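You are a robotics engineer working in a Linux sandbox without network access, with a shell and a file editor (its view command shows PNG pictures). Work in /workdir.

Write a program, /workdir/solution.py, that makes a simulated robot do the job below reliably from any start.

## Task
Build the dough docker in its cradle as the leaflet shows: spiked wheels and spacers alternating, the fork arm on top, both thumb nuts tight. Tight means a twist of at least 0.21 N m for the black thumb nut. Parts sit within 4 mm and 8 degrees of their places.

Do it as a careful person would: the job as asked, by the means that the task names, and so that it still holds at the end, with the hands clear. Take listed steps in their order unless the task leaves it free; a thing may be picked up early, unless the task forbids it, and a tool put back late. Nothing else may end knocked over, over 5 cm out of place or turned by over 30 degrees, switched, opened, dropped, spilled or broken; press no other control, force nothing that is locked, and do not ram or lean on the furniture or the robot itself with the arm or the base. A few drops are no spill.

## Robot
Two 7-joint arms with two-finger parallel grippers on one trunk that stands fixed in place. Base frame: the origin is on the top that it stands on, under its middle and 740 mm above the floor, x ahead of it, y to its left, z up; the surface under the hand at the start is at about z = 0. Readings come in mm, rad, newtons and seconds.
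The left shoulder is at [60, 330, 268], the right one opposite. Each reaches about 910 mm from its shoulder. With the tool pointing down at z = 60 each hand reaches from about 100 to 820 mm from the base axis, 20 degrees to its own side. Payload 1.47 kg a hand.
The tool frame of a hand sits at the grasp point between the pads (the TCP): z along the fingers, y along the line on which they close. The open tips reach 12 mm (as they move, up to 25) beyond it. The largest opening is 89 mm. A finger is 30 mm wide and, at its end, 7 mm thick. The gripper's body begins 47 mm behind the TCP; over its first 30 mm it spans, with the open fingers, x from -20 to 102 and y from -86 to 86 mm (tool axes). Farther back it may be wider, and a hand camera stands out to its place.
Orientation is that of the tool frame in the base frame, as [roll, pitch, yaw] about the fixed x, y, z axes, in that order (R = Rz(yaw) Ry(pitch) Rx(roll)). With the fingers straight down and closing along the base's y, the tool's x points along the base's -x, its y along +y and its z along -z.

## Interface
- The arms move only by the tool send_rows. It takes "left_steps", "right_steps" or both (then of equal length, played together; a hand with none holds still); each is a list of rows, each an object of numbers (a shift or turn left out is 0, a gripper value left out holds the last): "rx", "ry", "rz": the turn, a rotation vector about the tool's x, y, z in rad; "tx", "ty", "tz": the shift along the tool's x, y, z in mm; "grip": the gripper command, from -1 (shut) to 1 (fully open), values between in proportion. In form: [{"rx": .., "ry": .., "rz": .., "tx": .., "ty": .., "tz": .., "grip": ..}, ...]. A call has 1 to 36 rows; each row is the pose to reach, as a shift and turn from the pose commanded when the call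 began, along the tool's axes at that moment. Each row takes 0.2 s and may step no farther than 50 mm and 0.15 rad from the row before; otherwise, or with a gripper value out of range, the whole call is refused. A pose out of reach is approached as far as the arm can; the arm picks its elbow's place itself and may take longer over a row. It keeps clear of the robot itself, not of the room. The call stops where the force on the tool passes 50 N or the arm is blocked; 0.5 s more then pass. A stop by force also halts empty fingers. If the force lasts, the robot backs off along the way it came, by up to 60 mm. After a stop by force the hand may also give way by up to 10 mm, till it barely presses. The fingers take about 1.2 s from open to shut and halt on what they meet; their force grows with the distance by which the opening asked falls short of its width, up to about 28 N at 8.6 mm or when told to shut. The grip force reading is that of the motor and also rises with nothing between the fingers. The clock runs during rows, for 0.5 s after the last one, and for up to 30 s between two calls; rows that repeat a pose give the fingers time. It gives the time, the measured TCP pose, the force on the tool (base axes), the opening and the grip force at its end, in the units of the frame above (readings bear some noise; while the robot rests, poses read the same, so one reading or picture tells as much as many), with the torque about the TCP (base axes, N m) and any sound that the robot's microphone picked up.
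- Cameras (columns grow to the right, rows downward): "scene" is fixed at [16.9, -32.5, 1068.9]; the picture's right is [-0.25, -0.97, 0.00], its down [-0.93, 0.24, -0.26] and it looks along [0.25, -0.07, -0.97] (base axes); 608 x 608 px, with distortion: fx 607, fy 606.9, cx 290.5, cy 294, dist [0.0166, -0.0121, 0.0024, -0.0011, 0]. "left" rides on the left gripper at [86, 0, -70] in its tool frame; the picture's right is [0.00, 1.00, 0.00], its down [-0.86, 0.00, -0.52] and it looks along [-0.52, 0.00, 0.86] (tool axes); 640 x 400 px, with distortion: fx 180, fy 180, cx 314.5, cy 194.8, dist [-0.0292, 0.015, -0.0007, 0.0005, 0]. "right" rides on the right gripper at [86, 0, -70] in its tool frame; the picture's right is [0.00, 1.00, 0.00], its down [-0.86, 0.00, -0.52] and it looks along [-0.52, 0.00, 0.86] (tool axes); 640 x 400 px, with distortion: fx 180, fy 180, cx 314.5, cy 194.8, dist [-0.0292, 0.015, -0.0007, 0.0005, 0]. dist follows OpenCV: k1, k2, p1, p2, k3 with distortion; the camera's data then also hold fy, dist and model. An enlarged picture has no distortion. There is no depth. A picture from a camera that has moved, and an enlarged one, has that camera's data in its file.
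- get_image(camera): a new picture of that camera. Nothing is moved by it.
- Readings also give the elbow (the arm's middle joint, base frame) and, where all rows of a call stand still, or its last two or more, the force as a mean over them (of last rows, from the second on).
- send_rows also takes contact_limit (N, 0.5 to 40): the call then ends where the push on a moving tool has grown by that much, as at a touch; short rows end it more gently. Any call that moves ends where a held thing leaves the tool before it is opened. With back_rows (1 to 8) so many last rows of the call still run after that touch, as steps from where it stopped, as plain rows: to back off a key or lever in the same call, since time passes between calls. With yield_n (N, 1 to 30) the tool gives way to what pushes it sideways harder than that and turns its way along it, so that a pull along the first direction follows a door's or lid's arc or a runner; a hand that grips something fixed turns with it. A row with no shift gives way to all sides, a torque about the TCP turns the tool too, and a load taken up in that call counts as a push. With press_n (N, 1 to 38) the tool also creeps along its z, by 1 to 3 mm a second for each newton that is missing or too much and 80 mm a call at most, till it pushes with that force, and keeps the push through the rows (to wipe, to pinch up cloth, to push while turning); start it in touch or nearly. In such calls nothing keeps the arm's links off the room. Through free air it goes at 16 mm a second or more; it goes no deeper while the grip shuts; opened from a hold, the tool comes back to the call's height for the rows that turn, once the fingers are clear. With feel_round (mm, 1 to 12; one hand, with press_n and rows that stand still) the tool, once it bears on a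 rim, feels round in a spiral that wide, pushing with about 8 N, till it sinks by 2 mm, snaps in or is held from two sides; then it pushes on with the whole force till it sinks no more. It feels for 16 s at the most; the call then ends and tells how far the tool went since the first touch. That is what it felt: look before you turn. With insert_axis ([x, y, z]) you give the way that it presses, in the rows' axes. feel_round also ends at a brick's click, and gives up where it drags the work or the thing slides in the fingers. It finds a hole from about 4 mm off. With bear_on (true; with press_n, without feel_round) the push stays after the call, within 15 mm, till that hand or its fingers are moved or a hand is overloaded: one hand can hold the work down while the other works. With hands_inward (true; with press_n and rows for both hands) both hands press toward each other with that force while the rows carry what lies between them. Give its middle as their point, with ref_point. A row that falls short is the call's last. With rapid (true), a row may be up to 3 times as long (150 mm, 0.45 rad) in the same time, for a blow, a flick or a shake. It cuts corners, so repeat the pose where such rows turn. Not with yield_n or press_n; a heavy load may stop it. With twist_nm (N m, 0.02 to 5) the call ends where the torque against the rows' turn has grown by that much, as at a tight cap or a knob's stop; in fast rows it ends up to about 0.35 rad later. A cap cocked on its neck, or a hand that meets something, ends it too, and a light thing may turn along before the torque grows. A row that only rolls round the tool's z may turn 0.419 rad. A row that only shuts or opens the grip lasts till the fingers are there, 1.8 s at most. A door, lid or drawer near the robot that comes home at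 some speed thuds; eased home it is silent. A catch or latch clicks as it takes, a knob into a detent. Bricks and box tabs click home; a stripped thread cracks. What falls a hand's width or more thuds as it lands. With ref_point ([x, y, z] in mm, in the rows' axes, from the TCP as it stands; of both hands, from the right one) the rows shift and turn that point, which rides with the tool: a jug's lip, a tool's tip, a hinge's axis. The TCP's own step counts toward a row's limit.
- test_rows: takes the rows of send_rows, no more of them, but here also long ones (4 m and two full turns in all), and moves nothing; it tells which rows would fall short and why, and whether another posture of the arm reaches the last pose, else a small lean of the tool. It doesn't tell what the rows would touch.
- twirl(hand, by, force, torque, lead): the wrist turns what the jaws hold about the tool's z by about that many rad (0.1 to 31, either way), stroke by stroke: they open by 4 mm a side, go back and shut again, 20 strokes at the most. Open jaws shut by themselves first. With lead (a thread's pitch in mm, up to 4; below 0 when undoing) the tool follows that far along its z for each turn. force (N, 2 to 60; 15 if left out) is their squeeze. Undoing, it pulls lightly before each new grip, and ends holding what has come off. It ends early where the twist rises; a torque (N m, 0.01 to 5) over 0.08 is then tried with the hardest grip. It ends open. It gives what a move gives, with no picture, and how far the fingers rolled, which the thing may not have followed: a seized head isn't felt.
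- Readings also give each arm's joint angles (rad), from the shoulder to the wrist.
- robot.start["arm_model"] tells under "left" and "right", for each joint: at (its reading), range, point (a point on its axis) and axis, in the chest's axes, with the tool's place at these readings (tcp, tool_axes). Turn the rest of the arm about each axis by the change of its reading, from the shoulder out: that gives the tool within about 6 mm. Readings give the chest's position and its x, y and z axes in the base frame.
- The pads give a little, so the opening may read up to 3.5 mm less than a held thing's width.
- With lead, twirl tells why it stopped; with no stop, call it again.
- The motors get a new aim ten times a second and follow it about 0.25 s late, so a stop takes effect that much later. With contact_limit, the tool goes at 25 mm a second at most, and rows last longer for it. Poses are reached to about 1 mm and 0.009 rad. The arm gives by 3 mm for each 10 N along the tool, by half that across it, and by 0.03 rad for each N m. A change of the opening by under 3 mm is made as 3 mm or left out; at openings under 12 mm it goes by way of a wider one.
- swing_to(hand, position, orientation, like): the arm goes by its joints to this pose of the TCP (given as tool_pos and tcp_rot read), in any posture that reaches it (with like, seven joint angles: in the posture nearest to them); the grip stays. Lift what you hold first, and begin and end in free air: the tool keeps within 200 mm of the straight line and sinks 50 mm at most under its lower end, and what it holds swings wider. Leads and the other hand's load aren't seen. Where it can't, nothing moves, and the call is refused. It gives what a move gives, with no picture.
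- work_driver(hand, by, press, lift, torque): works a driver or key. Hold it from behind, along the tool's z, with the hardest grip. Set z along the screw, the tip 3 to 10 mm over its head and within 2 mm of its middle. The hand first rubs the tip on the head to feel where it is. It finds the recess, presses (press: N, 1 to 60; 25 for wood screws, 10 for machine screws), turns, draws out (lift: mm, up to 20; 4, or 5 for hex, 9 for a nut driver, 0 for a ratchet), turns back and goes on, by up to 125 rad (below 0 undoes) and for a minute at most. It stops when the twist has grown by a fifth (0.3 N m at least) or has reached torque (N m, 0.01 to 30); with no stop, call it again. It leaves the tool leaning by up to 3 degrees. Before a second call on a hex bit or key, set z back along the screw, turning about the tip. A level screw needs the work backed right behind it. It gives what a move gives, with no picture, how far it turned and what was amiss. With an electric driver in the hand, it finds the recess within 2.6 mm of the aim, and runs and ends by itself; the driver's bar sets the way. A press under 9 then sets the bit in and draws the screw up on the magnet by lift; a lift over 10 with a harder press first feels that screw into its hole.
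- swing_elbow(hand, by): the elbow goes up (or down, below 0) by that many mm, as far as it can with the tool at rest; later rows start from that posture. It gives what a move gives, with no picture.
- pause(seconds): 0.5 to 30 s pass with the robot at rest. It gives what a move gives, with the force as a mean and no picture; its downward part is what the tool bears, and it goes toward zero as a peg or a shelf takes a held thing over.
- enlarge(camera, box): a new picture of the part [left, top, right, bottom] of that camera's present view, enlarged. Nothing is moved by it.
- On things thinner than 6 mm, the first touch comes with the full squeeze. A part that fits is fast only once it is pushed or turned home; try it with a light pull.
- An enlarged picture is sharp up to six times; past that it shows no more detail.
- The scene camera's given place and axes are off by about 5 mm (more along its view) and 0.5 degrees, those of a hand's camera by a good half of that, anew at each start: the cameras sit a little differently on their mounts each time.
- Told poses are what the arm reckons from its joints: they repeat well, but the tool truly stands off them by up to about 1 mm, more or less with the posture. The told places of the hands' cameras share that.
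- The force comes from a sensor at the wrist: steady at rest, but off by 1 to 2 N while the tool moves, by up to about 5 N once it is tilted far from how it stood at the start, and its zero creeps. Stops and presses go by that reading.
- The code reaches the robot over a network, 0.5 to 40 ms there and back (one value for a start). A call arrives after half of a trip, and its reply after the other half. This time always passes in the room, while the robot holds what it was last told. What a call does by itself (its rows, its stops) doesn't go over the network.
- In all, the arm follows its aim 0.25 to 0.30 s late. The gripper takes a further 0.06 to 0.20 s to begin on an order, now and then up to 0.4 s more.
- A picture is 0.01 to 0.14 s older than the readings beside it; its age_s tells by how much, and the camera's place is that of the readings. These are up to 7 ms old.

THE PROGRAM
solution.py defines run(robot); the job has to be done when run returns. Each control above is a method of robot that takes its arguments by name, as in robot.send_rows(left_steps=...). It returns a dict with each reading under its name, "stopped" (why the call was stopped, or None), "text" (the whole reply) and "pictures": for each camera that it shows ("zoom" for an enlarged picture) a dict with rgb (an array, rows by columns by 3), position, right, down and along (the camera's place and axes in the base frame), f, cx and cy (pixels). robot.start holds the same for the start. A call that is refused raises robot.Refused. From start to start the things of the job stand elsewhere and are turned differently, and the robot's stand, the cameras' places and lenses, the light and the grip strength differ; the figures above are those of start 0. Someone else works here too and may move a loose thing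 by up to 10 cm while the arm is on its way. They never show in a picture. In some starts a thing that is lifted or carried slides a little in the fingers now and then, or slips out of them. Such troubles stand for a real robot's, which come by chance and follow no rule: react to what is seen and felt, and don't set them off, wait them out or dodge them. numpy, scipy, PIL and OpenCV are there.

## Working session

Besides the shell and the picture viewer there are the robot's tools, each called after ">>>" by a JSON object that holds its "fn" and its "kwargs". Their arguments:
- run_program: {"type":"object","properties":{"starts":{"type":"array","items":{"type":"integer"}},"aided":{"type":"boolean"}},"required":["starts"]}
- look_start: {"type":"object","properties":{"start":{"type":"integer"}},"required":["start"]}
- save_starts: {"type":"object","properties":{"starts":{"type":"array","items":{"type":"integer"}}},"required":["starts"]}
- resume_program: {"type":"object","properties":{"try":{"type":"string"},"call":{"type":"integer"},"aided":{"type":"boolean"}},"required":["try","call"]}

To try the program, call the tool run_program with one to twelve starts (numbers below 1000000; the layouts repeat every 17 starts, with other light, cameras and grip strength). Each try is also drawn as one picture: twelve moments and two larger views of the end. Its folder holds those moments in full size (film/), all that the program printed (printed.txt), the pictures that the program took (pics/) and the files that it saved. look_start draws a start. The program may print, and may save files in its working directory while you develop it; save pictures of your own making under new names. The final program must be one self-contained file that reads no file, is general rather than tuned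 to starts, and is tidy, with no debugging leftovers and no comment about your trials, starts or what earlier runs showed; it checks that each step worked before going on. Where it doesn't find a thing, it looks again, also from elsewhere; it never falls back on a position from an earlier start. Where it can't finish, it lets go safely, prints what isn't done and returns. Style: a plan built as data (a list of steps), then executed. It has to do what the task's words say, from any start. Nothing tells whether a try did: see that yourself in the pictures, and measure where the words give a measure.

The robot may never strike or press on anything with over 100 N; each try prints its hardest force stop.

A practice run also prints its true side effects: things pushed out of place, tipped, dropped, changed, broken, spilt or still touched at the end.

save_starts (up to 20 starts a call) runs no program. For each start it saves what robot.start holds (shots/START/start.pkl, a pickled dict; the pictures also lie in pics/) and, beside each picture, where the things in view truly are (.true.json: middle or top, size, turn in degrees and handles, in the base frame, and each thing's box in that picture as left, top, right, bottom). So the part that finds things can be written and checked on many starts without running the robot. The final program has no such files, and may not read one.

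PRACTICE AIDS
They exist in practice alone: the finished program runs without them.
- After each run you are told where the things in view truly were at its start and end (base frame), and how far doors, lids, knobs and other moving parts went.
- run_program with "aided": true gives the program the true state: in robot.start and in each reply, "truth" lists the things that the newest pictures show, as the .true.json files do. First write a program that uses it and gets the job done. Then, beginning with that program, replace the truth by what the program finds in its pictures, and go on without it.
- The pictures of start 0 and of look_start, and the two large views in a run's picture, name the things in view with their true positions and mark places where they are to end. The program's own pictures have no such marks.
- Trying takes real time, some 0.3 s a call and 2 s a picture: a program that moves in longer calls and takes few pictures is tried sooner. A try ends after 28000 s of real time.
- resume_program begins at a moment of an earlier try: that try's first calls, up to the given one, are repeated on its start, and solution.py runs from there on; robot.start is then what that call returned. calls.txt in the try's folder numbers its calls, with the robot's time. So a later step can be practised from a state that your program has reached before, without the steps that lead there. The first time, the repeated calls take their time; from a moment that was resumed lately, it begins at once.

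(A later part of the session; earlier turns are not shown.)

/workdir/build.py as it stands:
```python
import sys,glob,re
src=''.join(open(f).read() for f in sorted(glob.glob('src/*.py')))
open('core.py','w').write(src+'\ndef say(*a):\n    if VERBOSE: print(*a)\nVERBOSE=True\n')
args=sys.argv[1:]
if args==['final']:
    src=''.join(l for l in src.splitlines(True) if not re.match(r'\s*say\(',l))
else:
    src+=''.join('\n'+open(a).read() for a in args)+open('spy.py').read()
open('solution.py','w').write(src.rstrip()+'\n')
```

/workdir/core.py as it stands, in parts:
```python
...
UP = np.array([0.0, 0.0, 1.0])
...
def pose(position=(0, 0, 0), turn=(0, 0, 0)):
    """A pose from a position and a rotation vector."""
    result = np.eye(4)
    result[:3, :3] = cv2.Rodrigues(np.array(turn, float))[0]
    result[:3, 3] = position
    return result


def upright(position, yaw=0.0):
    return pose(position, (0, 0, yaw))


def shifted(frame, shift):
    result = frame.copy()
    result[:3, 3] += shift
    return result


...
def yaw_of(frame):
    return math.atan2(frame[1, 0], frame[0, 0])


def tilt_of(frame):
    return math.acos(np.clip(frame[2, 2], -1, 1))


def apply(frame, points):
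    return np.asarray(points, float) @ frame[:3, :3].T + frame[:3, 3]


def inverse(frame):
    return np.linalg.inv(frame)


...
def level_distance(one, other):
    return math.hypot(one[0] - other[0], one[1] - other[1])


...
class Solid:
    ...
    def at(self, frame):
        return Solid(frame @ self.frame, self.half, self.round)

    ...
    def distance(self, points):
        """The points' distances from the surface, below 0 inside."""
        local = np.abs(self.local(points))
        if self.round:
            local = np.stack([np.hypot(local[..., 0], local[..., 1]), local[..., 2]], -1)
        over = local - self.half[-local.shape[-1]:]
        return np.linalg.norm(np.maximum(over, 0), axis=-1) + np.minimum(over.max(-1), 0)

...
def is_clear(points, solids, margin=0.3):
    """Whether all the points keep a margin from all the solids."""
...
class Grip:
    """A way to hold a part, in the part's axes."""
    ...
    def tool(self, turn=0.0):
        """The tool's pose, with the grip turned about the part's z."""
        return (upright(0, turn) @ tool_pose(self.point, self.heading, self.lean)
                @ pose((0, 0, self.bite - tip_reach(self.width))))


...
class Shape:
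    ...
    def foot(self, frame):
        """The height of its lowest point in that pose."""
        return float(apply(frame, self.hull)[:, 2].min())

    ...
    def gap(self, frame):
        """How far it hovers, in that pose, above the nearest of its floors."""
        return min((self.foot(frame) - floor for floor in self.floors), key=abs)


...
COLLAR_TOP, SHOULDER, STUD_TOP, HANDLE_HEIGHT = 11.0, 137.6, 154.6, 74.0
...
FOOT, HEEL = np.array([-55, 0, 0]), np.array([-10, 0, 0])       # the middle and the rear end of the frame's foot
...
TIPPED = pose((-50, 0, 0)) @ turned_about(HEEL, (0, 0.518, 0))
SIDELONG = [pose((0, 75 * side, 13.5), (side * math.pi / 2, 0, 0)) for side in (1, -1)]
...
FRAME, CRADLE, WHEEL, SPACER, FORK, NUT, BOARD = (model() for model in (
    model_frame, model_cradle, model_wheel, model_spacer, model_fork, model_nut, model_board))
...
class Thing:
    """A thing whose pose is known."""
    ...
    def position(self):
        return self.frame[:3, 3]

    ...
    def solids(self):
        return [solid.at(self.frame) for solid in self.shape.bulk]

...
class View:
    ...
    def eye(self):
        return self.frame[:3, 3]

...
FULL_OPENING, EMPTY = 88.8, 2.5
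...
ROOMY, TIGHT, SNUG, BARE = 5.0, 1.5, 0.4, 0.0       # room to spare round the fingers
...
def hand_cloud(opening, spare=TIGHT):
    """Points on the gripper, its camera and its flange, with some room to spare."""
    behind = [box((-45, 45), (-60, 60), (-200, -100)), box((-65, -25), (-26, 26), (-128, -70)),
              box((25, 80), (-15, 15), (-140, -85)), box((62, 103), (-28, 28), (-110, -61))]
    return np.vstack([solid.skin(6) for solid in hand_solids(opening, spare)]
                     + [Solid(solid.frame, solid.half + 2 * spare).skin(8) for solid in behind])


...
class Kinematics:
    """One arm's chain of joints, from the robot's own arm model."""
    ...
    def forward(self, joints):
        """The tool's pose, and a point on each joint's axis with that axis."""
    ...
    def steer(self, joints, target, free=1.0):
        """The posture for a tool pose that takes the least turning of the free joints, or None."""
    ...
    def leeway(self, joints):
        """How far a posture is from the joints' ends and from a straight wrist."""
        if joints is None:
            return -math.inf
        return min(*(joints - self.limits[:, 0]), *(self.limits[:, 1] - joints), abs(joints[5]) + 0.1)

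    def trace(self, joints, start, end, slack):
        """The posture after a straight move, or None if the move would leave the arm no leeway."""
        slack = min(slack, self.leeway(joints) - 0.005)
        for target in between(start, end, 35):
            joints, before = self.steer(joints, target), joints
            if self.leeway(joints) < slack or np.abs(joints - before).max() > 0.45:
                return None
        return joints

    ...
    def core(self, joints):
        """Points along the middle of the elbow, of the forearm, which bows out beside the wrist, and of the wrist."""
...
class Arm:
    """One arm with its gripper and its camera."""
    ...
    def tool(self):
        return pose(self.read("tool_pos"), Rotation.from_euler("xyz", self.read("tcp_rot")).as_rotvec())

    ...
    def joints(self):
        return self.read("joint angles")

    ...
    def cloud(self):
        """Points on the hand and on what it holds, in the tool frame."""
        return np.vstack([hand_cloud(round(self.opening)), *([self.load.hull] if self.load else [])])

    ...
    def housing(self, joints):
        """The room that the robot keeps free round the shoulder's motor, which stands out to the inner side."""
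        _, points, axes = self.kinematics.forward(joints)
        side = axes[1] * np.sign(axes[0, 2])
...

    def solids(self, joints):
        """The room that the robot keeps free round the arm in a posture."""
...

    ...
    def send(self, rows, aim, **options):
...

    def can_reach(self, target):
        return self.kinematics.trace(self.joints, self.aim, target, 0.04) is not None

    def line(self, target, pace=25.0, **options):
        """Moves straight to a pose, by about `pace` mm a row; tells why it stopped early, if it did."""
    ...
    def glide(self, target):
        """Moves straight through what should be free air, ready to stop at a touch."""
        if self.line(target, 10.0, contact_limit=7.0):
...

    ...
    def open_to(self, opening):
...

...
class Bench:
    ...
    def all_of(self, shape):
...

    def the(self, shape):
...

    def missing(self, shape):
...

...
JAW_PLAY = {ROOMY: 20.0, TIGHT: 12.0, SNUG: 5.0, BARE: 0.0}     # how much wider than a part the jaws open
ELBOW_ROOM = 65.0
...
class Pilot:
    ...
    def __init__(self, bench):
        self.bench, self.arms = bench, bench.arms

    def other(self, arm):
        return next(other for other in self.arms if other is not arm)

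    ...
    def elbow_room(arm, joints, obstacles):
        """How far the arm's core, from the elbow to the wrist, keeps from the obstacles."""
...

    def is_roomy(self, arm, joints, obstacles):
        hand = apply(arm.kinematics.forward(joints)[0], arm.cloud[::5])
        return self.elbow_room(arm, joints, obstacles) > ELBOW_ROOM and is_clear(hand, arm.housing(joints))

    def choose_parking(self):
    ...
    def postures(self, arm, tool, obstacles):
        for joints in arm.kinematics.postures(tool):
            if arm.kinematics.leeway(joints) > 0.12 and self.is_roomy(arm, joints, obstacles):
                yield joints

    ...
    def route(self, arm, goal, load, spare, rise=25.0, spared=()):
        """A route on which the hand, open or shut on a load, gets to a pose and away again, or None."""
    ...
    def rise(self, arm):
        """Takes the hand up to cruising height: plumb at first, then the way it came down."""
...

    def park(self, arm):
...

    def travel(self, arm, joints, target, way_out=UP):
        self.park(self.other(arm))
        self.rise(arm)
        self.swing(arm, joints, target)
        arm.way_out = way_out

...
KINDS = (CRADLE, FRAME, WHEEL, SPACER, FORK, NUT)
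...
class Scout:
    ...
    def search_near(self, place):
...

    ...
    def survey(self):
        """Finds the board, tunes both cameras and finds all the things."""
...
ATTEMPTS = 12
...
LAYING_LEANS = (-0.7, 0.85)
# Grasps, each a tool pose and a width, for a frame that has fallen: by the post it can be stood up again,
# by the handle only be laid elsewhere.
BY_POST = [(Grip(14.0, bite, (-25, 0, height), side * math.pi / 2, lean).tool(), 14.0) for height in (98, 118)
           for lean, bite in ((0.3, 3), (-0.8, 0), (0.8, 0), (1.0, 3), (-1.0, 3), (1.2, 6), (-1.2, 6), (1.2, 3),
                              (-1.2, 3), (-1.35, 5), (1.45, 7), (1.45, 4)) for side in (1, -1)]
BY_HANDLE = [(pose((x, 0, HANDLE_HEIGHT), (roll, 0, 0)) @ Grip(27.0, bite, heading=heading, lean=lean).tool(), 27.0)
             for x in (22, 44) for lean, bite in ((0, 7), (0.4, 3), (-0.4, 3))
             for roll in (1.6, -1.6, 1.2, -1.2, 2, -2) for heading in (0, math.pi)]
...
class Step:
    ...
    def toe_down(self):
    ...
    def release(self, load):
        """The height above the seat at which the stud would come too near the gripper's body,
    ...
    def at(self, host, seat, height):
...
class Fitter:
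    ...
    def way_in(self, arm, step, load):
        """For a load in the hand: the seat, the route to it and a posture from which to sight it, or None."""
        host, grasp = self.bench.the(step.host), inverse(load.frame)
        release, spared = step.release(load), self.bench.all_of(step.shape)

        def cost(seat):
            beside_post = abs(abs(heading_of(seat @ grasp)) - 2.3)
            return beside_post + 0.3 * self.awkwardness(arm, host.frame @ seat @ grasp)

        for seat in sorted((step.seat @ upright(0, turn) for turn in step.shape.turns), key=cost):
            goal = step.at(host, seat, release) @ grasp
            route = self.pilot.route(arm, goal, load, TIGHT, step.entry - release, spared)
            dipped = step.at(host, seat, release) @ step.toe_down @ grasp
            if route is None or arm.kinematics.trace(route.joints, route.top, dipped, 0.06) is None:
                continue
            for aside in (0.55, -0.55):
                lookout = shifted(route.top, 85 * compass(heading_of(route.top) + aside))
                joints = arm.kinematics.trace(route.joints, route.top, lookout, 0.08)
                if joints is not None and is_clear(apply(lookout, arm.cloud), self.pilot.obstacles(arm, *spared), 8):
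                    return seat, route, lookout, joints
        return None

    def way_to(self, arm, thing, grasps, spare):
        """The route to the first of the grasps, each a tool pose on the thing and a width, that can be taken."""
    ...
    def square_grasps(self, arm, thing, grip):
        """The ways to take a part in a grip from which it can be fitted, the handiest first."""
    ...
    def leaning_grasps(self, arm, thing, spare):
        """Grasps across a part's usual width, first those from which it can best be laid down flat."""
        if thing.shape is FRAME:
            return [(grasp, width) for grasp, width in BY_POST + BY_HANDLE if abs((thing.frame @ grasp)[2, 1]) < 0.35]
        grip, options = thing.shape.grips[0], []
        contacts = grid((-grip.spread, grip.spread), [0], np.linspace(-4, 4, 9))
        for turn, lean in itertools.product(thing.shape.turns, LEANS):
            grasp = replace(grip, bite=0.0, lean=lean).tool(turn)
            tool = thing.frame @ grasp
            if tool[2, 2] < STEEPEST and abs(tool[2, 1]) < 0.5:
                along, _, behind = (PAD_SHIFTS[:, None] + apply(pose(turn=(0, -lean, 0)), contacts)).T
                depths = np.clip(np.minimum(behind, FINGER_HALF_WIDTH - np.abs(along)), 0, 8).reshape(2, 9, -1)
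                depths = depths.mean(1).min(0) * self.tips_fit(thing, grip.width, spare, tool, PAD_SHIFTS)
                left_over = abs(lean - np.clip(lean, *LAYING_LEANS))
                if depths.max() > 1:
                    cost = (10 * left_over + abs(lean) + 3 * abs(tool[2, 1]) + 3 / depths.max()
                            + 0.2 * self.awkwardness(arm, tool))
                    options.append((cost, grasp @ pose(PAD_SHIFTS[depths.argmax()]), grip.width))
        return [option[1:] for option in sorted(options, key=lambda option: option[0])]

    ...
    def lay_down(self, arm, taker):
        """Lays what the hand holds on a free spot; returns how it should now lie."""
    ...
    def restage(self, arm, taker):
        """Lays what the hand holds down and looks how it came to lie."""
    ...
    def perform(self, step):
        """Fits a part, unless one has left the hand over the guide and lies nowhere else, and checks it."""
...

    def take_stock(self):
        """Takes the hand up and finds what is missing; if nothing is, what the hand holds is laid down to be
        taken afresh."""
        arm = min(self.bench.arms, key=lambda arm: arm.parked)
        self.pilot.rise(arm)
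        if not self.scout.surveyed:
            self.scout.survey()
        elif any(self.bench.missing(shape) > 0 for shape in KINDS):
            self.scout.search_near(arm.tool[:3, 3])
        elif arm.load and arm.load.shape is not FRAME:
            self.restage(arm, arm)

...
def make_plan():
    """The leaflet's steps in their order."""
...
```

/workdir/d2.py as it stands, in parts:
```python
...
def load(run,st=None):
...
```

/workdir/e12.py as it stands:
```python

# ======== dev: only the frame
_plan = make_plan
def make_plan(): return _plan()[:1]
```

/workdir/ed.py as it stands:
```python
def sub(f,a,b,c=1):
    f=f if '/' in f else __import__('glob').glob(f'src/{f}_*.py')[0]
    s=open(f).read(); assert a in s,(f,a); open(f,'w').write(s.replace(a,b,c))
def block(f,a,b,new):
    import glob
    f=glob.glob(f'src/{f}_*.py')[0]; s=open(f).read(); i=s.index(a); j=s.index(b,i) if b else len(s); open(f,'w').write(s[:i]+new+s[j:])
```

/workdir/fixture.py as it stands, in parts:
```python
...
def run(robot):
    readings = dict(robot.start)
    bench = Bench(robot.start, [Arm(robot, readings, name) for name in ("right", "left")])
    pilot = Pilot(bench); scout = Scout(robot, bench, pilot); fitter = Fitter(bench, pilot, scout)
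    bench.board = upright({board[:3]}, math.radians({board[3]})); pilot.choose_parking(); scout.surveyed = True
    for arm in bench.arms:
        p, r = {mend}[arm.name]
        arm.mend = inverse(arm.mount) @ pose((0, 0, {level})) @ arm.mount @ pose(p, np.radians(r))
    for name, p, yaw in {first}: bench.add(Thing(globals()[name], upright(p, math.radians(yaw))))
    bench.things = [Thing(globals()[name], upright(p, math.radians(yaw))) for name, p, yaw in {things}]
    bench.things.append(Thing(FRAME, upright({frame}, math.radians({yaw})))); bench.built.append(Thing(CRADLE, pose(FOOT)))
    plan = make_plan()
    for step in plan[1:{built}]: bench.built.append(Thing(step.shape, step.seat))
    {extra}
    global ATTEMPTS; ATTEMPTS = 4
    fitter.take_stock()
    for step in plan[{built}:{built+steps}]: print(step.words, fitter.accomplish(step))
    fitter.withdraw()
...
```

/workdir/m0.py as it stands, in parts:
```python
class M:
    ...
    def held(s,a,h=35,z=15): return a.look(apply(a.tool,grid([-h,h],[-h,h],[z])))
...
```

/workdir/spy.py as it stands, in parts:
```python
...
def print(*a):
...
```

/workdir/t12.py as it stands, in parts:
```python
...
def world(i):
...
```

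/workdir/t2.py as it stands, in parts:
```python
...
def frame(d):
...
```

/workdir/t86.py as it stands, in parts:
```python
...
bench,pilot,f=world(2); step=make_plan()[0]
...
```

```bash
cd /workdir && cat > e_tmp.py <<'EOF'
from ed import *
sub('f','''    def trace(self, joints, start, end, slack):
        """The posture after a straight move, or None if the move would leave the arm no leeway."""
''','''    def trace(self, joints, start, end, slack, swerve=0.36):
        """The posture after a straight move, or None if the move would leave the arm no leeway
        or make a joint swerve."""
''')
sub('f','np.abs(joints - before).max() > 0.45','np.abs(joints - before).max() > swerve')
sub('f','self.kinematics.trace(self.joints, self.aim, target, 0.04) is not None','self.kinematics.trace(self.joints, self.aim, target, 0.04, swerve=0.5) is not None')
sub('g','''        self.bench, self.arms = bench, bench.arms
''','''        self.bench, self.arms = bench, bench.arms
        self.bound_for = None       # the posture last made for
        self.dead_ends = []         # postures that could not be reached or that led nowhere
''')
sub('g','''    def is_roomy(self, arm, joints, obstacles):
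        hand = apply(arm.kinematics.forward(joints)[0], arm.cloud[::5])
        return self.elbow_room(arm, joints, obstacles) > ELBOW_ROOM and is_clear(hand, arm.housing(joints))
''','''    def is_usable(self, arm, joints, obstacles):
        """Whether a posture has room all round and is no known dead end."""
        hand = apply(arm.kinematics.forward(joints)[0], arm.cloud[::5])
        return (all(np.abs(joints - other).max() > 0.15 for other in self.dead_ends)
                and self.elbow_room(arm, joints, obstacles) > ELBOW_ROOM and is_clear(hand, arm.housing(joints)))
''')
sub('g','self.is_roomy(','self.is_usable(',9)
sub('g','''    def travel(self, arm, joints, target, way_out=UP):
''','''    def travel(self, arm, joints, target, way_out=UP):
        self.bound_for = joints
''')
sub('i','''        release, spared = step.release(load), self.bench.all_of(step.shape)
''','''        release, spared = step.release(load), self.bench.all_of(step.shape)
        obstacles = self.pilot.obstacles(arm, *spared)
''')
sub('i','''                if joints is not None and is_clear(apply(lookout, arm.cloud), self.pilot.obstacles(arm, *spared), 8):
''','''                if (joints is not None and self.pilot.is_usable(arm, joints, obstacles)
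                        and is_clear(apply(lookout, arm.cloud), obstacles, 8)):
''')
block('i','    def take_stock(self):',None,'''    def take_stock(self, attempt):
        """Takes the hand up and finds what is missing; if nothing is, what the hand holds is laid down to be
        taken afresh. The frame, which is hard to lay down, first gets two more tries as it is held."""
        arm = min(self.bench.arms, key=lambda arm: arm.parked)
        self.pilot.rise(arm)
        if not self.scout.surveyed:
            self.scout.survey()
        elif any(self.bench.missing(shape) > 0 for shape in KINDS):
            self.scout.search_near(arm.tool[:3, 3])
        elif arm.load and (arm.load.shape is not FRAME or attempt % 3 == 0):
            self.restage(arm, arm)

    @contextlib.contextmanager
    def minding(self, matter):
        """Reports a trouble with a matter and goes on, avoiding from then on a posture that led nowhere."""
        try:
            yield
        except Trouble as trouble:
            print(f"Trouble with the {matter}: {trouble}.")
            if isinstance(trouble, NoWay) and self.pilot.bound_for is not None:
                self.pilot.dead_ends.append(self.pilot.bound_for)

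    def accomplish(self, step):
        """Tries a step until it is done or the attempts are used up; tells whether it is done."""
        self.offered, self.failed, self.pilot.dead_ends = None, [], []
        for attempt in range(ATTEMPTS):
            with self.minding(step.words):
                if attempt or not self.scout.surveyed:
                    self.take_stock(attempt)
                self.perform(step)
                return True
        return False

    def let_go(self, arm):
        """Lays what the hand holds on a free spot, or else lowers it until something bears it."""
        for _ in range(3):
            with self.minding(f"{arm.name} hand's load"):
                if arm.load:
                    self.lay_down(arm, arm)
        if arm.load:
            arm.line(shifted(arm.aim, -apply(arm.aim, arm.cloud)[:, 2].min() * UP), 5.0, contact_limit=4.0)
            arm.open_to(arm.opening + JAW_PLAY[TIGHT])

    def withdraw(self):
        """Leaves the hands empty and clear of the work."""
        for arm in sorted(self.bench.arms, key=lambda arm: arm.parked) if self.scout.surveyed else ():
            with self.minding(f"{arm.name} arm's withdrawal"):
                self.let_go(arm)
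                self.pilot.park(arm)


''')
EOF
python3 e_tmp.py && python3 build.py && OMP_NUM_THREADS=1 python3 t86.py | tail -12; sed -i 's/fitter.take_stock()/fitter.take_stock(1)/' fixture.py; grep -n take_stock e9.py e10.py e12.py; cat e10.py
(OMP_NUM_THREADS=1 python3 t12.py 0 1 2 3 4 5 6 7 8 > t12a.txt 2>&1 &) ; OMP_NUM_THREADS=1 python3 t12.py 9 10 11 12 13 14 15 16 > t12b.txt 2>&1; sleep 20; cat t12a.txt t12b.txt
```

```text
   99.0 [-1.528 -0.119  1.965  2.497  0.374  0.356 -0.405] 0.4557482055027947 0.5541480400274068
   67.0 [-1.728 -0.245  2.206  2.479  0.691  0.314 -0.645] 0.4136381666991855 0.31731079180952043
   42.0 [-1.864 -0.32   2.369  2.457  0.874  0.277 -0.788] 0.3772122489730537 0.1823740455737114
postures [(array([ 0.4 , -0.24,  0.  ,  2.3 ,  0.04,  0.83, -0.15]), np.float64(0.78)), (array([ 1.17, -0.33, -0.72,  2.29, -0.26,  0.85,  0.08]), np.float64(0.79)), (array([-0.38, -0.33,  0.72,  2.29,  0.34,  0.87, -0.38]), np.float64(0.79)), (array([ 1.54, -0.49, -1.01,  2.27, -0.53,  0.93,  0.28]), np.float64(0.81)), (array([-0.75, -0.49,  1.01,  2.26,  0.6 ,  0.96, -0.56]), np.float64(0.82)), (array([ 1.76, -0.72, -1.13,  2.24, -0.79,  1.08,  0.46]), np.float64(0.84)), (array([-0.98, -0.72,  1.13,  2.23,  0.84,  1.13, -0.74]), np.float64(0.85))]
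0.58 (array([ 0.04, -0.91,  0.  ,  2.8 ,  0.6 ,  1.07, -1.38]), np.float64(183.16894229868734), np.float64(176.6137299314852), array([ 337., -218.,  258.]), -113.0)
    -120 None
    -90 None
0.3 (array([-0.19, -0.83,  0.32,  2.64,  0.54,  1.21, -1.29]), np.float64(204.92483436624877), np.float64(174.76674849834546), array([ 338., -215.,  257.]), -113.0)
    -120 (array([ 0.39, -0.5 ,  0.  ,  2.67,  1.08,  0.53, -1.5 ]), True)
    -90 (array([ 0.15, -0.26,  0.  ,  2.4 ,  0.95,  1.09, -1.92]), True)
0.8 None
0.16 None

# ======== dev fixture: lets go of the load in mid-carry
_DROP = dict(left=0, rng=None)
_travel, _insert, _accomplish = Pilot.travel, Fitter.insert, Fitter.accomplish
def _dropping_travel(self, arm, joints, target, way_out=UP):
    if not (arm.load and _DROP.pop('now', 0)):
        return _travel(self, arm, joints, target, way_out)
    rng = _DROP['rng']; u = float(np.clip(rng.uniform(-0.15, 1.15), 0, 1)); self.park(self.other(arm))
    with contextlib.suppress(NoWay):
        if u > 0.02: self.swing(arm, arm.joints + u * (joints - arm.joints))
    way = arm.kinematics.forward(arm.joints + 0.02 * (joints - arm.joints))[0][:3, 3] - arm.tool[:3, 3]
    way = unit(way * (1, 1, 0) + 1e-6) if u < 1 else compass(heading_of(arm.tool) + math.pi)
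    speed = rng.uniform(3, 28)
    if not arm.can_reach(shifted(arm.aim, way * speed * 4)): speed = 0
    step = (way * speed) @ arm.aim[:3, :3]; shape = arm.load.shape; arm.load = None
    say('DROP', shape.name, 'u %.2f speed %.0f' % (u, speed * 5), arm.tool[:3, 3])
    arm.send([dict(tx=step[0] * k, ty=step[1] * k, tz=step[2] * k, **({'grip': 1.0} if k > 1 else {})) for k in (1, 2, 3, 4)], None)
    arm.send([{'grip': -1.0}], None)
    raise Trouble(f"the {shape.name} slipped out of the fingers (dev)")
def _dropping_insert(self, arm, step):
    if _DROP['left'] > 0:
        _DROP['left'] -= 1; _DROP['now'] = 1
    try: return _insert(self, arm, step)
    finally: _DROP.pop('now', 0)
def _dropping_accomplish(self, step):
    if _DROP['rng'] is None:
        _DROP['rng'] = np.random.default_rng(int(self.bench.arms[0].lens['rgb'].astype(np.int64).sum()) + SEED)
    _DROP['left'] = DROPS.get(step.shape.name, 0)
    return _accomplish(self, step)
Pilot.travel, Fitter.insert, Fitter.accomplish = _dropping_travel, _dropping_insert, _dropping_accomplish
SEED = 0; DROPS = {'spiked wheel': 1, 'spacer': 1, 'fork arm': 1, 'thumb nut': 1}; ATTEMPTS = 6
Still running in the background as job /tmp/bash_jobs.1000/3bb1651872c6 (pid 16971).
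```

```bash
cd /workdir && cat > t87.py <<'EOF'
# offline fuzz of the motion logic: ideal fake robot, true poses, one part put at a random place
from t12 import *
import io, contextlib, traceback
core.VERBOSE=False
class Fake:
    class Refused(Exception): pass
    def __init__(s,st,rng): s.start=st; s.rng=rng; s.turns=0; s.width=0; s.n=0; s.worst=0
    def out(s,arm,j,**k):
        T=arm.kinematics.forward(j)[0]; n=arm.name; s.n+=1
        return {f'{n}_joint angles':j,f'{n}_tool_pos':T[:3,3],f'{n}_tcp_rot':Rotation.from_matrix(T[:3,:3]).as_euler('xyz'),'stopped':None,**k}
    def swing_to(s,hand,position,orientation,like):
        arm=s.arms[hand]; T=pose(position,Rotation.from_euler('xyz',orientation).as_rotvec())
        j=arm.kinematics.steer(np.array(like)+s.rng.normal(0,.025,7),T)
        if j is None: raise s.Refused('x')
        return s.out(arm,j)
    def test_rows(s,**k): return {'text':'ok'}
    def twirl(s,hand,**k):
        s.turns+=1; arm=s.arms[hand]
        return s.out(arm,arm.joints,**{'fingers rolled':13.,'stopped':'torque' if s.turns%3==0 else None})
    def send_rows(s,**k):
        hand='left' if 'left_steps' in k else 'right'; arm=s.arms[hand]; j=arm.joints; T0=arm.aim; ex={}
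        for r in k[hand+'_steps']:
            T=T0@pose([r.get(a,0) for a in ('tx','ty','tz')],[r.get(a,0) for a in ('rx','ry','rz')])
            j=arm.kinematics.steer(j,T)
            if 'grip' in r: ex[hand+'_grip_width']=max((r['grip']+1)/2*FULL_OPENING,s.width if r['grip']==-1 else 0); s.width=0
        return s.out(arm,j,**ex)
class V:
    def behind(s,x): return s
class Sc:
    surveyed=True
    def __init__(s,b): s.b=b; s.lost=None
    def look(s,*a): return V()
    def follow(s,*a): pass
    def examine(s,shape,g):
        if shape is not FRAME: g=upright(g[:3,3],yaw_of(g)); g=shifted(g,-shape.gap(g)*UP)
        return .9,g
    def note(s,shape,sc,g): s.b.things.append(Thing(shape,g)); s.lost=None
    def search_near(s,p):
        if s.lost and not any(a.load for a in s.b.arms): s.b.things.append(s.lost); s.lost=None
class Fi(Fitter):
    log=None
    def measure_load(s,*a): pass
    def sight(s,*a): pass
    def pick(s,arm,thing,route):
        s.log.append('pick'+arm.name[0]); arm.robot.width=0; send=arm.send
        def snd(rows,aim,**k):
            if rows==[{'grip':-1.0}] and aim is None: arm.robot.width=route.load.width
            return send(rows,aim,**k)
        arm.send=snd; s.scout.lost=None
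        try: super().pick(arm,thing,route)
        finally:
            del arm.send
            if thing not in s.bench.things and not arm.load: s.scout.lost=thing
    def drag(s,arm,thing,route,shift):
        s.log.append('drag'); s.scout.lost=Thing(thing.shape,shifted(thing.frame,shift)); super().drag(arm,thing,route,shift)
    def lay_down(s,*a): s.log.append('lay'); return super().lay_down(*a)
    def slip_on(s,*a):
        with contextlib.suppress(Trouble): super().slip_on(*a)
        return True
    def slip_in(s,arm,step,host,seat,aside):
        arm.glide(step.at(host,seat,step.entry)@step.toe_down@inverse(arm.load.frame)); arm.glide(step.at(host,seat,0)@step.toe_down@inverse(arm.load.frame)); return True
    def check(s,arm,step,seat): s.pilot.rise(arm)
core.Arm.look=lambda s,p: V()
def case(seed):
    rng=np.random.default_rng(seed); i=seed%17; bench,pilot,_=world(i); rob=Fake(bench.arms[0].robot.start,rng); rob.arms={a.name:a for a in bench.arms}
    for a in bench.arms:
        a.robot=rob; a.readings.update(rob.out(a,a.parking)); a.aim=a.tool
    f=Fi(bench,pilot,Sc(bench)); f.log=[]; plan=make_plan(); k=int(rng.choice([0,0,0,0,*range(1,17),14,15,16]))
    for step in plan[:k]:
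        sh=step.shape
        if bench.all_of(sh): bench.things.remove(bench.all_of(sh)[0])
        if sh is FRAME:
            c=bench.the(CRADLE); bench.things.remove(c); bench.things.append(Thing(FRAME,c.frame@pose(-FOOT))); bench.built.append(Thing(CRADLE,pose(FOOT)))
        else: bench.built.append(Thing(sh,step.seat))
    step=plan[k]; sh=step.shape; host=bench.the(step.host); src=bench.all_of(sh)[0].position if bench.all_of(sh) else host.position
    bench.things=[t for t in bench.things if t.shape is not sh]
    for _ in range(3000):
        p=host.position+rng.uniform()*(src-host.position)+rng.normal(0,70,3); P=upright(p*(1,1,0),rng.uniform(-3.14,3.14))
        if sh is FRAME: P=P@[TIPPED,TIPPED,*SIDELONG][rng.integers(4)]
        elif sh in(SPACER,NUT) and rng.uniform()<.3: P=P@pose(turn=(math.pi/2,0,0))
        on=BOARD.solids[0].at(bench.board).distance(np.array([*p[:2],10]))<0
        P=shifted(P,((14 if on else 0)-sh.foot(P))*UP)
        if p[0]>100 and is_clear(Thing(sh,P).hull+1*UP,bench.obstacles(),.5): break
    bench.things.append(Thing(sh,P)); t0=time.time(); buf=io.StringIO()
    with contextlib.redirect_stdout(buf):
        try: ok=f.accomplish(step); f.withdraw()
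        except Exception: ok='CRASH '+traceback.format_exc()[-600:]
    tr=[l.split(': ',1)[1] for l in buf.getvalue().splitlines()]
    print(seed,'L',i,step.words[:14],P[:3,3].round(),'tilt %.0f'%math.degrees(tilt_of(P)),'OK' if ok is True else ok or 'FAIL',' '.join(f.log),{t:tr.count(t) for t in tr} or '','HOLDING' if any(a.load or not a.parked for a in bench.arms) else '','%.0fs'%(time.time()-t0),flush=True)
if __name__=='__main__':
    core.ATTEMPTS=6
    for seed in eval(sys.argv[1]): case(seed)
EOF
cat t12a.txt t12b.txt
```

```text
0 park [np.float64(-0.7), np.float64(-0.7)] cradle [ 301. -226.   24.] 37 {'thumb nut': 2}
    lr:R | r:R | lr:R | r:R | lr:R | r:R | lr:R | r:R | lr:rL-15[10.5  0.  22.4] | r:R | lr:NOHOLD | r:R | lr:rL-15[10.5 -0.  22.4] | r:R | r:R | lr | lr 153s
1 park [np.float64(-0.7), np.float64(-0.7)] cradle [ 517. -243.   22.] 176 {'thumb nut': 2}
    lr:R | r:R | r:R | r:R | r:R | r:R | r:R | r:R | r:R | r:R | r:rL-30[12.   0.  22.9] | r:R | r:rL-15[10.5  0.  22.4] | r:R | r:R | r | r 87s
2 park [np.float64(-0.7), np.float64(-0.7)] cradle [352. -70.  24.] -113 {'thumb nut': 2}
    lr:R | lr:R | lr:R | lr:R | lr:R | lr:L | lr:R | lr:R | lr:rL-30[12.  -0.  22.9] | lr:R | lr:rL-15[10.5  0.  22.4] | lr:L | lr:rL-15[10.5  0.  22.4] | lr:R | lr:R | lr | lr 159s
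3 park [np.float64(-0.7), np.float64(-0.7)] cradle [ 317. -232.   24.] 45 {'thumb nut': 2}
    lr:R | lr:R | lr:R | lr:R | lr:R | lr:R | lr:R | lr:R | lr:R | lr:R | lr:R | lr:R | lr:rL-15[10.5  0.  22.4] | lr:R | lr:R | lr | lr 80s
9 park [np.float64(-0.7), np.float64(-0.7)] cradle [251. -10.  24.] 2 {'thumb nut': 2}
    lr:R | lr:R | lr:R | lr:R | lr:R | lr:L | lr:R | lr:R | lr:rL-15[10.5 -0.  22.4] | lr:R | lr:rL45[-12.    0.   24.4] | lr:R | lr:rL-30[12.   0.  22.9] | lr:R | lr:R | lr | lr 121s
10 park [np.float64(-0.7), np.float64(-0.7)] cradle [ 375. -150.   24.] 133 {'thumb nut': 2}
    lr:R | lr:R | lr:R | lr:R | lr:R | lr:L | lr:R | lr:R | lr:R | lr:R | lr:rL-15[10.5 -0.  22.4] | lr:R | lr:rL-30[ 6.  -0.  17.9] | lr:R | lr:R | lr | lr 56s
11 park [np.float64(-0.7), np.float64(-0.7)] cradle [296. -89.  24.] 9 {'thumb nut': 2}
    lr:R | lr:R | lr:R | lr:R | lr:R | lr:L | lr:R | lr:R | lr:rL-30[12.  -0.  22.9] | lr:R | lr:rL-30[12.  -0.  22.9] | lr:R | lr:rL-15[10.5  0.  22.4] | lr:R | lr:R | lr | lr 105s
12 park [np.float64(-0.7), np.float64(-0.7)] cradle [ 359. -187.   24.] 177 {'thumb nut': 2}
    lr:R1 | lr:R | lr:R | lr:R | lr:R | lr:R | lr:R | lr:R | lr:rL-15[10.5  0.  22.4] | lr:R | lr:rL-30[12.  -0.  22.9] | lr:R | lr:rL-15[10.5  0.  22.4] | lr:R | lr:R | lr | lr 119s
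13 park [np.float64(-0.7), np.float64(-0.7)] cradle [ 323. -215.   24.] 140 {'thumb nut': 2}
    lr:R | lr:R | lr:R | lr:R | lr:R | lr:R | lr:R | lr:R | lr:R | lr:R | lr:rL-15[10.5  0.  22.4] | lr:R | lr:rL-30[12.   0.  22.9] | lr:R | lr:R | lr | lr 66s
14 park [np.float64(-0.7), np.float64(-0.7)] cradle [ 372. -120.   24.] 116 {'thumb nut': 2}
    lr:R | lr:R | lr:R | lr:R | lr:R | lr:L | lr:R | lr:R | lr:rL-15[10.5  0.  22.4] | lr:R | lr:rL-30[12.  -0.  22.9] | lr:R | lr:rL-30[12.   0.  22.9] | lr:R | lr:R | lr | lr 78s
15 park [np.float64(-0.7), np.float64(-0.7)] cradle [ 392. -185.   24.] 23 {'thumb nut': 2}
    lr:R | lr:R | lr:R | lr:R | lr:R | lr:L | lr:R | lr:R | lr:R | lr:R | lr:R | lr:R | lr:rL-15[10.5  0.  22.4] | lr:R | lr:R | lr | lr 58s
```

```bash
cd /workdir && pkill -f t12.py; sleep 1; cat > t88.py <<'EOF'
from t12 import *
core.VERBOSE=False
for i in (12,2):
    bench,pilot,f=world(i); arm=bench.arms[0]
    c=bench.the(CRADLE); bench.things.remove(bench.the(FRAME)); bench.things.remove(c); bench.things.append(Thing(FRAME,c.frame@pose(-FOOT))); bench.built.append(Thing(CRADLE,pose(FOOT)))
    for p in bench.all_of(SPACER):
        out=[]
        for sw in (.36,.45):
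            core.Kinematics.trace.__defaults__=(sw,)
            t0=time.time(); r=f.way_to(arm,p,f.square_grasps(arm,p,SPACER.grips[0]),TIGHT); out.append((r and r.joints.round(2).tolist(),round(time.time()-t0,1)))
        print(i,p.position.round(),round(level_distance(p.position,arm.kinematics.shoulder)),out,flush=True)
EOF
OMP_NUM_THREADS=1 timeout 400 python3 t88.py; grep -c "^LAY" runs/044_start*/trace.txt
```

```text
12 [ 388. -314.   19.] 328 [([1.16, -0.85, -0.85, 2.4, -0.61, 1.42, 0.52], 0.4), ([1.16, -0.85, -0.85, 2.4, -0.61, 1.42, 0.52], 0.4)]
12 [ 289. -426.   19.] 248 [([0.49, -1.06, -0.61, 2.6, -0.52, 1.52, 0.67], 0.3), ([0.49, -1.06, -0.61, 2.6, -0.52, 1.52, 0.67], 0.3)]
12 [ 309. -541.   19.] 326 [([0.4, -0.85, -0.84, 2.4, -0.6, 1.42, 0.47], 0.3), ([0.4, -0.85, -0.84, 2.4, -0.6, 1.42, 0.47], 0.3)]
12 [ 193. -481.   19.] 201 [(None, 4.6), (None, 4.6)]
12 [ 173. -379.   19.] 123 [(None, 0.5), (None, 0.5)]
12 [ 214. -427.   19.] 182 [(None, 3.8), (None, 3.9)]
2 [488. -24.  19.] 526 [([0.62, 0.17, 0.0, 1.76, 0.0, 1.21, -0.32], 0.2), ([0.62, 0.17, 0.0, 1.76, 0.0, 1.21, -0.32], 0.2)]
2 [ 347. -434.   19.] 305 [([0.69, -0.9, -0.77, 2.46, -0.59, 1.44, 0.49], 0.3), ([0.69, -0.9, -0.77, 2.46, -0.59, 1.44, 0.49], 0.2)]
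2 [ 325. -323.   19.] 265 [([0.95, -1.01, -0.66, 2.56, -0.54, 1.49, 0.63], 0.2), ([0.95, -1.01, -0.66, 2.56, -0.54, 1.49, 0.63], 0.2)]
2 [ 222. -339.   19.] 162 [(None, 2.5), (None, 2.6)]
2 [ 247. -456.   19.] 226 [(None, 3.7), (None, 3.5)]
2 [ 276. -290.   19.] 220 [(None, 3.4), (None, 3.4)]
runs/044_start153/trace.txt:3
runs/044_start154/trace.txt:4
runs/044_start155/trace.txt:5
runs/044_start156/trace.txt:1
runs/044_start157/trace.txt:4
runs/044_start158/trace.txt:0
runs/044_start159/trace.txt:2
runs/044_start160/trace.txt:3
runs/044_start161/trace.txt:3
runs/044_start162/trace.txt:5
runs/044_start163/trace.txt:3
runs/044_start164/trace.txt:5
```

```bash
cd /workdir && (OMP_NUM_THREADS=1 timeout 1500 python3 t87.py "range(0,400,2)" > f87a.txt 2>&1 &) ; (OMP_NUM_THREADS=1 timeout 1500 python3 t87.py "range(1,400,2)" > f87b.txt 2>&1 &); sleep 240; cat f87a.txt f87b.txt | cut -c1-250
```

```text
0 L 0 thumb nut tigh [336. -97.  22.] tilt 0 OK pickr   3s
2 L 2 thumb nut tigh [ 301. -291.   29.] tilt 90 OK pickr lay pickr   7s
4 L 4 spiked wheel 7 [ 221. -132.   19.] tilt 0 OK pickr   5s
6 L 6 spiked wheel 4 [ 164. -213.   19.] tilt 0 OK drag pickr lay pickr   52s
8 L 8 spiked wheel 7 [ 385. -206.   19.] tilt 0 OK pickr lay pickr   10s
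10 L 10 fork arm on th [ 218. -166.   17.] tilt 0 OK pickl   2s
12 L 12 spiked wheel 6 [374. -70.  19.] tilt 0 OK pickr   2s
14 L 14 frame in the c [ 602. -236.   -5.] tilt 30 OK pickr   2s
16 L 16 spiked wheel 5 [ 288. -166.   19.] tilt 0 OK pickr   3s
18 L 1 fork arm on th [ 531. -491.    3.] tilt 0 OK drag pickr lay pickr   84s
20 L 3 fork arm on th [ 479. -317.   17.] tilt 0 OK pickr   2s
22 L 5 fork arm on th [ 240. -258.   17.] tilt 0 OK drag drag drag pickr lay pickr   52s
24 L 7 spiked wheel 3 [364. -61.  19.] tilt 0 OK pickr   3s
26 L 9 thumb nut tigh [ 222. -151.   22.] tilt 0 OK pickr   2s
1 L 1 spiked wheel 4 [393. -84.  19.] tilt 0 OK pickr   4s
3 L 3 thumb nut tigh [296.  40.  22.] tilt 0 OK pickr   3s
5 L 5 spacer 6 on th [ 234. -463.   18.] tilt 0 OK pickr lay pickr   28s
7 L 7 thumb nut tigh [ 262. -251.   22.] tilt 0 OK pickr lay pickr   24s
9 L 9 spacer 3 on th [ 266. -430.   26.] tilt 90 OK pickr lay pickr   8s
11 L 11 frame in the c [ 490. -285.    9.] tilt 30 OK pickr   2s
13 L 13 fork arm on th [ 225. -252.   17.] tilt 0 OK drag pickr lay pickr   22s
15 L 15 thumb nut tigh [342. -92.  22.] tilt 0 OK pickr   1s
17 L 0 fork arm on th [ 295. -368.   17.] tilt 0 OK pickr   1s
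19 L 2 spacer 5 on th [ 282. -474.   18.] tilt 0 OK pickr   2s
21 L 4 spiked wheel 2 [432. -73.  19.] tilt 0 OK pickr   2s
23 L 6 frame in the c [ 405. -390.    9.] tilt 30 FAIL  {'neither hand can get hold of the frame.': 1, 'the frame is not to be seen.': 5}  5s
25 L 8 spacer 4 on th [ 268. -365.   18.] tilt 0 OK pickr lay pickr   15s
27 L 10 frame in the c [ 474. -228.    9.] tilt 30 OK pickr   2s
29 L 12 thumb nut tigh [ 352. -119.   22.] tilt 0 OK pickr lay pickr   28s
31 L 14 spiked wheel 5 [381.  45.  19.] tilt 0 OK pickl lay pickl   11s
33 L 16 fork arm on th [ 477. -378.   17.] tilt 0 OK pickr   1s
35 L 1 frame in the c [ 525. -353.    9.] tilt 30 OK pickr   2s
37 L 3 frame in the c [ 441. -370.    9.] tilt 30 OK pickr   2s
39 L 5 thumb nut tigh [ 460. -187.   22.] tilt 0 OK pickr   1s
41 L 7 spacer 6 on th [ 268. -381.   18.] tilt 0 OK pickr lay pickr   26s
43 L 9 spacer 4 on th [259. -84.  18.] tilt 0 OK pickr   5s
45 L 11 thumb nut tigh [ 280. -183.   29.] tilt 90 OK pickr lay pickr   11s
47 L 13 frame in the c [ 435. -304.    9.] tilt 30 FAIL  {'neither hand can get hold of the frame.': 1, 'the frame is not to be seen.': 5}  14s
49 L 15 frame in the c [ 324. -141.    9.] tilt 30 FAIL  {'neither hand can get hold of the frame.': 1, 'the frame is not to be seen.': 5}  8s
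51 L 0 spiked wheel 3 [ 301. -107.   19.] tilt 0 OK pickr   4s
53 L 2 fork arm on th [ 322. -361.   17.] tilt 0 OK pickr   1s
```

```bash
cd /workdir && cat > e_tmp.py <<'EOF'
from ed import *
sub('i','''# Grasps, each a tool pose and a width, for a frame that has fallen: by the post it can be stood up again,
# by the handle only be laid elsewhere.
''','''# Grasps, each a tool pose and a width, for a frame that has fallen: by the post's top it can be moved as it stands,
# by the post's side be stood up again, and by the handle only be laid elsewhere.
BY_TOP = [(Grip(14.0, 10.0, (-25, 0, 125), heading, lean * math.cos(heading)).tool(), 14.0)
          for lean in (-0.35, 0.0) for heading in (0, math.pi)]
''')
sub('i','''            return [(grasp, width) for grasp, width in BY_POST + BY_HANDLE if abs((thing.frame @ grasp)[2, 1]) < 0.35]
''','''            return [(grasp, width) for grasp, width in BY_TOP + BY_POST + BY_HANDLE
                    if abs((thing.frame @ grasp)[2, 1]) < 0.35]
''')
EOF
python3 e_tmp.py; cp core.py core_fuzz1.py; python3 build.py; cat > t89.py <<'EOF'
from t12 import *
for g,w in BY_TOP+[(x.tool(),27) for x in FRAME.grips]:
    for name,att in (('level',np.eye(4)),('tipped',TIPPED)):
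        T=att@g; S=Thing(FRAME,att).solids
        h=hand_cloud(w+12,BARE); body=h[h[:,2]<-45]
        d=lambda c,dz:min(s.distance(apply(shifted(T,dz*UP),c)).min() for s in S)
        print(name,T[:3,3].round(),T[:3,2].round(2),'hand',round(min(d(h,z) for z in range(0,120,4)),1),'body',round(min(d(body,z) for z in range(0,120,4)),1),'top in tool',apply(inverse(g),(-25,0,STUD_TOP)).round())
EOF
OMP_NUM_THREADS=1 python3 t89.py; grep -v " OK [a-z ]*  *[0-9]*s$" f87a.txt f87b.txt | cut -c1-250; cat f87a.txt f87b.txt | wc -l
```

```text
level [-30.   0. 139.] [ 0.34  0.   -0.94] hand 6.0 body 24.0 top in tool [-10.   0. -13.]
tipped [ -9.   0. 131.] [-0.17  0.   -0.99] hand 6.0 body 24.0 top in tool [-10.   0. -13.]
level [-30.   0. 139.] [ 0.34 -0.   -0.94] hand 6.0 body 24.0 top in tool [ 10.   0. -13.]
tipped [ -9.   0. 131.] [-0.17 -0.   -0.99] hand 6.0 body 24.0 top in tool [ 10.   0. -13.]
level [-25.   0. 140.] [ 0.  0. -1.] hand 6.0 body 32.4 top in tool [  0.   0. -15.]
tipped [ -4.   0. 129.] [-0.5   0.   -0.87] hand 6.0 body 32.4 top in tool [  0.   0. -15.]
level [-25.   0. 140.] [ 0.  0. -1.] hand 6.0 body 32.4 top in tool [  0.   0. -15.]
tipped [ -4.   0. 129.] [-0.5   0.   -0.87] hand 6.0 body 32.4 top in tool [  0.   0. -15.]
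level [14.  0. 88.] [-0.55  0.   -0.84] hand 6.0 body 25.2 top in tool [ 70.   0. -34.]
tipped [ 5.  0. 64.] [-0.89  0.   -0.46] hand 6.0 body 25.2 top in tool [ 70.   0. -34.]
level [11.  0. 89.] [-0.3   0.   -0.96] hand 6.0 body 11.6 top in tool [ 54.   0. -52.]
tipped [ 3.  0. 67.] [-0.73  0.   -0.68] hand 6.0 body 11.6 top in tool [ 54.   0. -52.]
level [16.  0. 86.] [-0.72  0.   -0.7 ] hand 6.0 body 12.5 top in tool [ 78.   0. -18.]
tipped [ 6.  0. 62.] [-0.97  0.   -0.25] hand 6.0 body 12.5 top in tool [ 78.   0. -18.]
level [10.  0. 90.] [-0.16  0.   -0.99] hand 6.0 body 11.8 top in tool [ 45.   0. -59.]
tipped [ 2.  0. 68.] [-0.63  0.   -0.78] hand 5.9 body 5.9 top in tool [ 45.   0. -59.]
f87b.txt:23 L 6 frame in the c [ 405. -390.    9.] tilt 30 FAIL  {'neither hand can get hold of the frame.': 1, 'the frame is not to be seen.': 5}  5s
f87b.txt:47 L 13 frame in the c [ 435. -304.    9.] tilt 30 FAIL  {'neither hand can get hold of the frame.': 1, 'the frame is not to be seen.': 5}  14s
f87b.txt:49 L 15 frame in the c [ 324. -141.    9.] tilt 30 FAIL  {'neither hand can get hold of the frame.': 1, 'the frame is not to be seen.': 5}  8s
f87b.txt:69 L 1 frame in the c [ 553. -436.   -5.] tilt 30 FAIL  {'neither hand can get hold of the frame.': 1, 'the frame is not to be seen.': 5}  8s
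59
```

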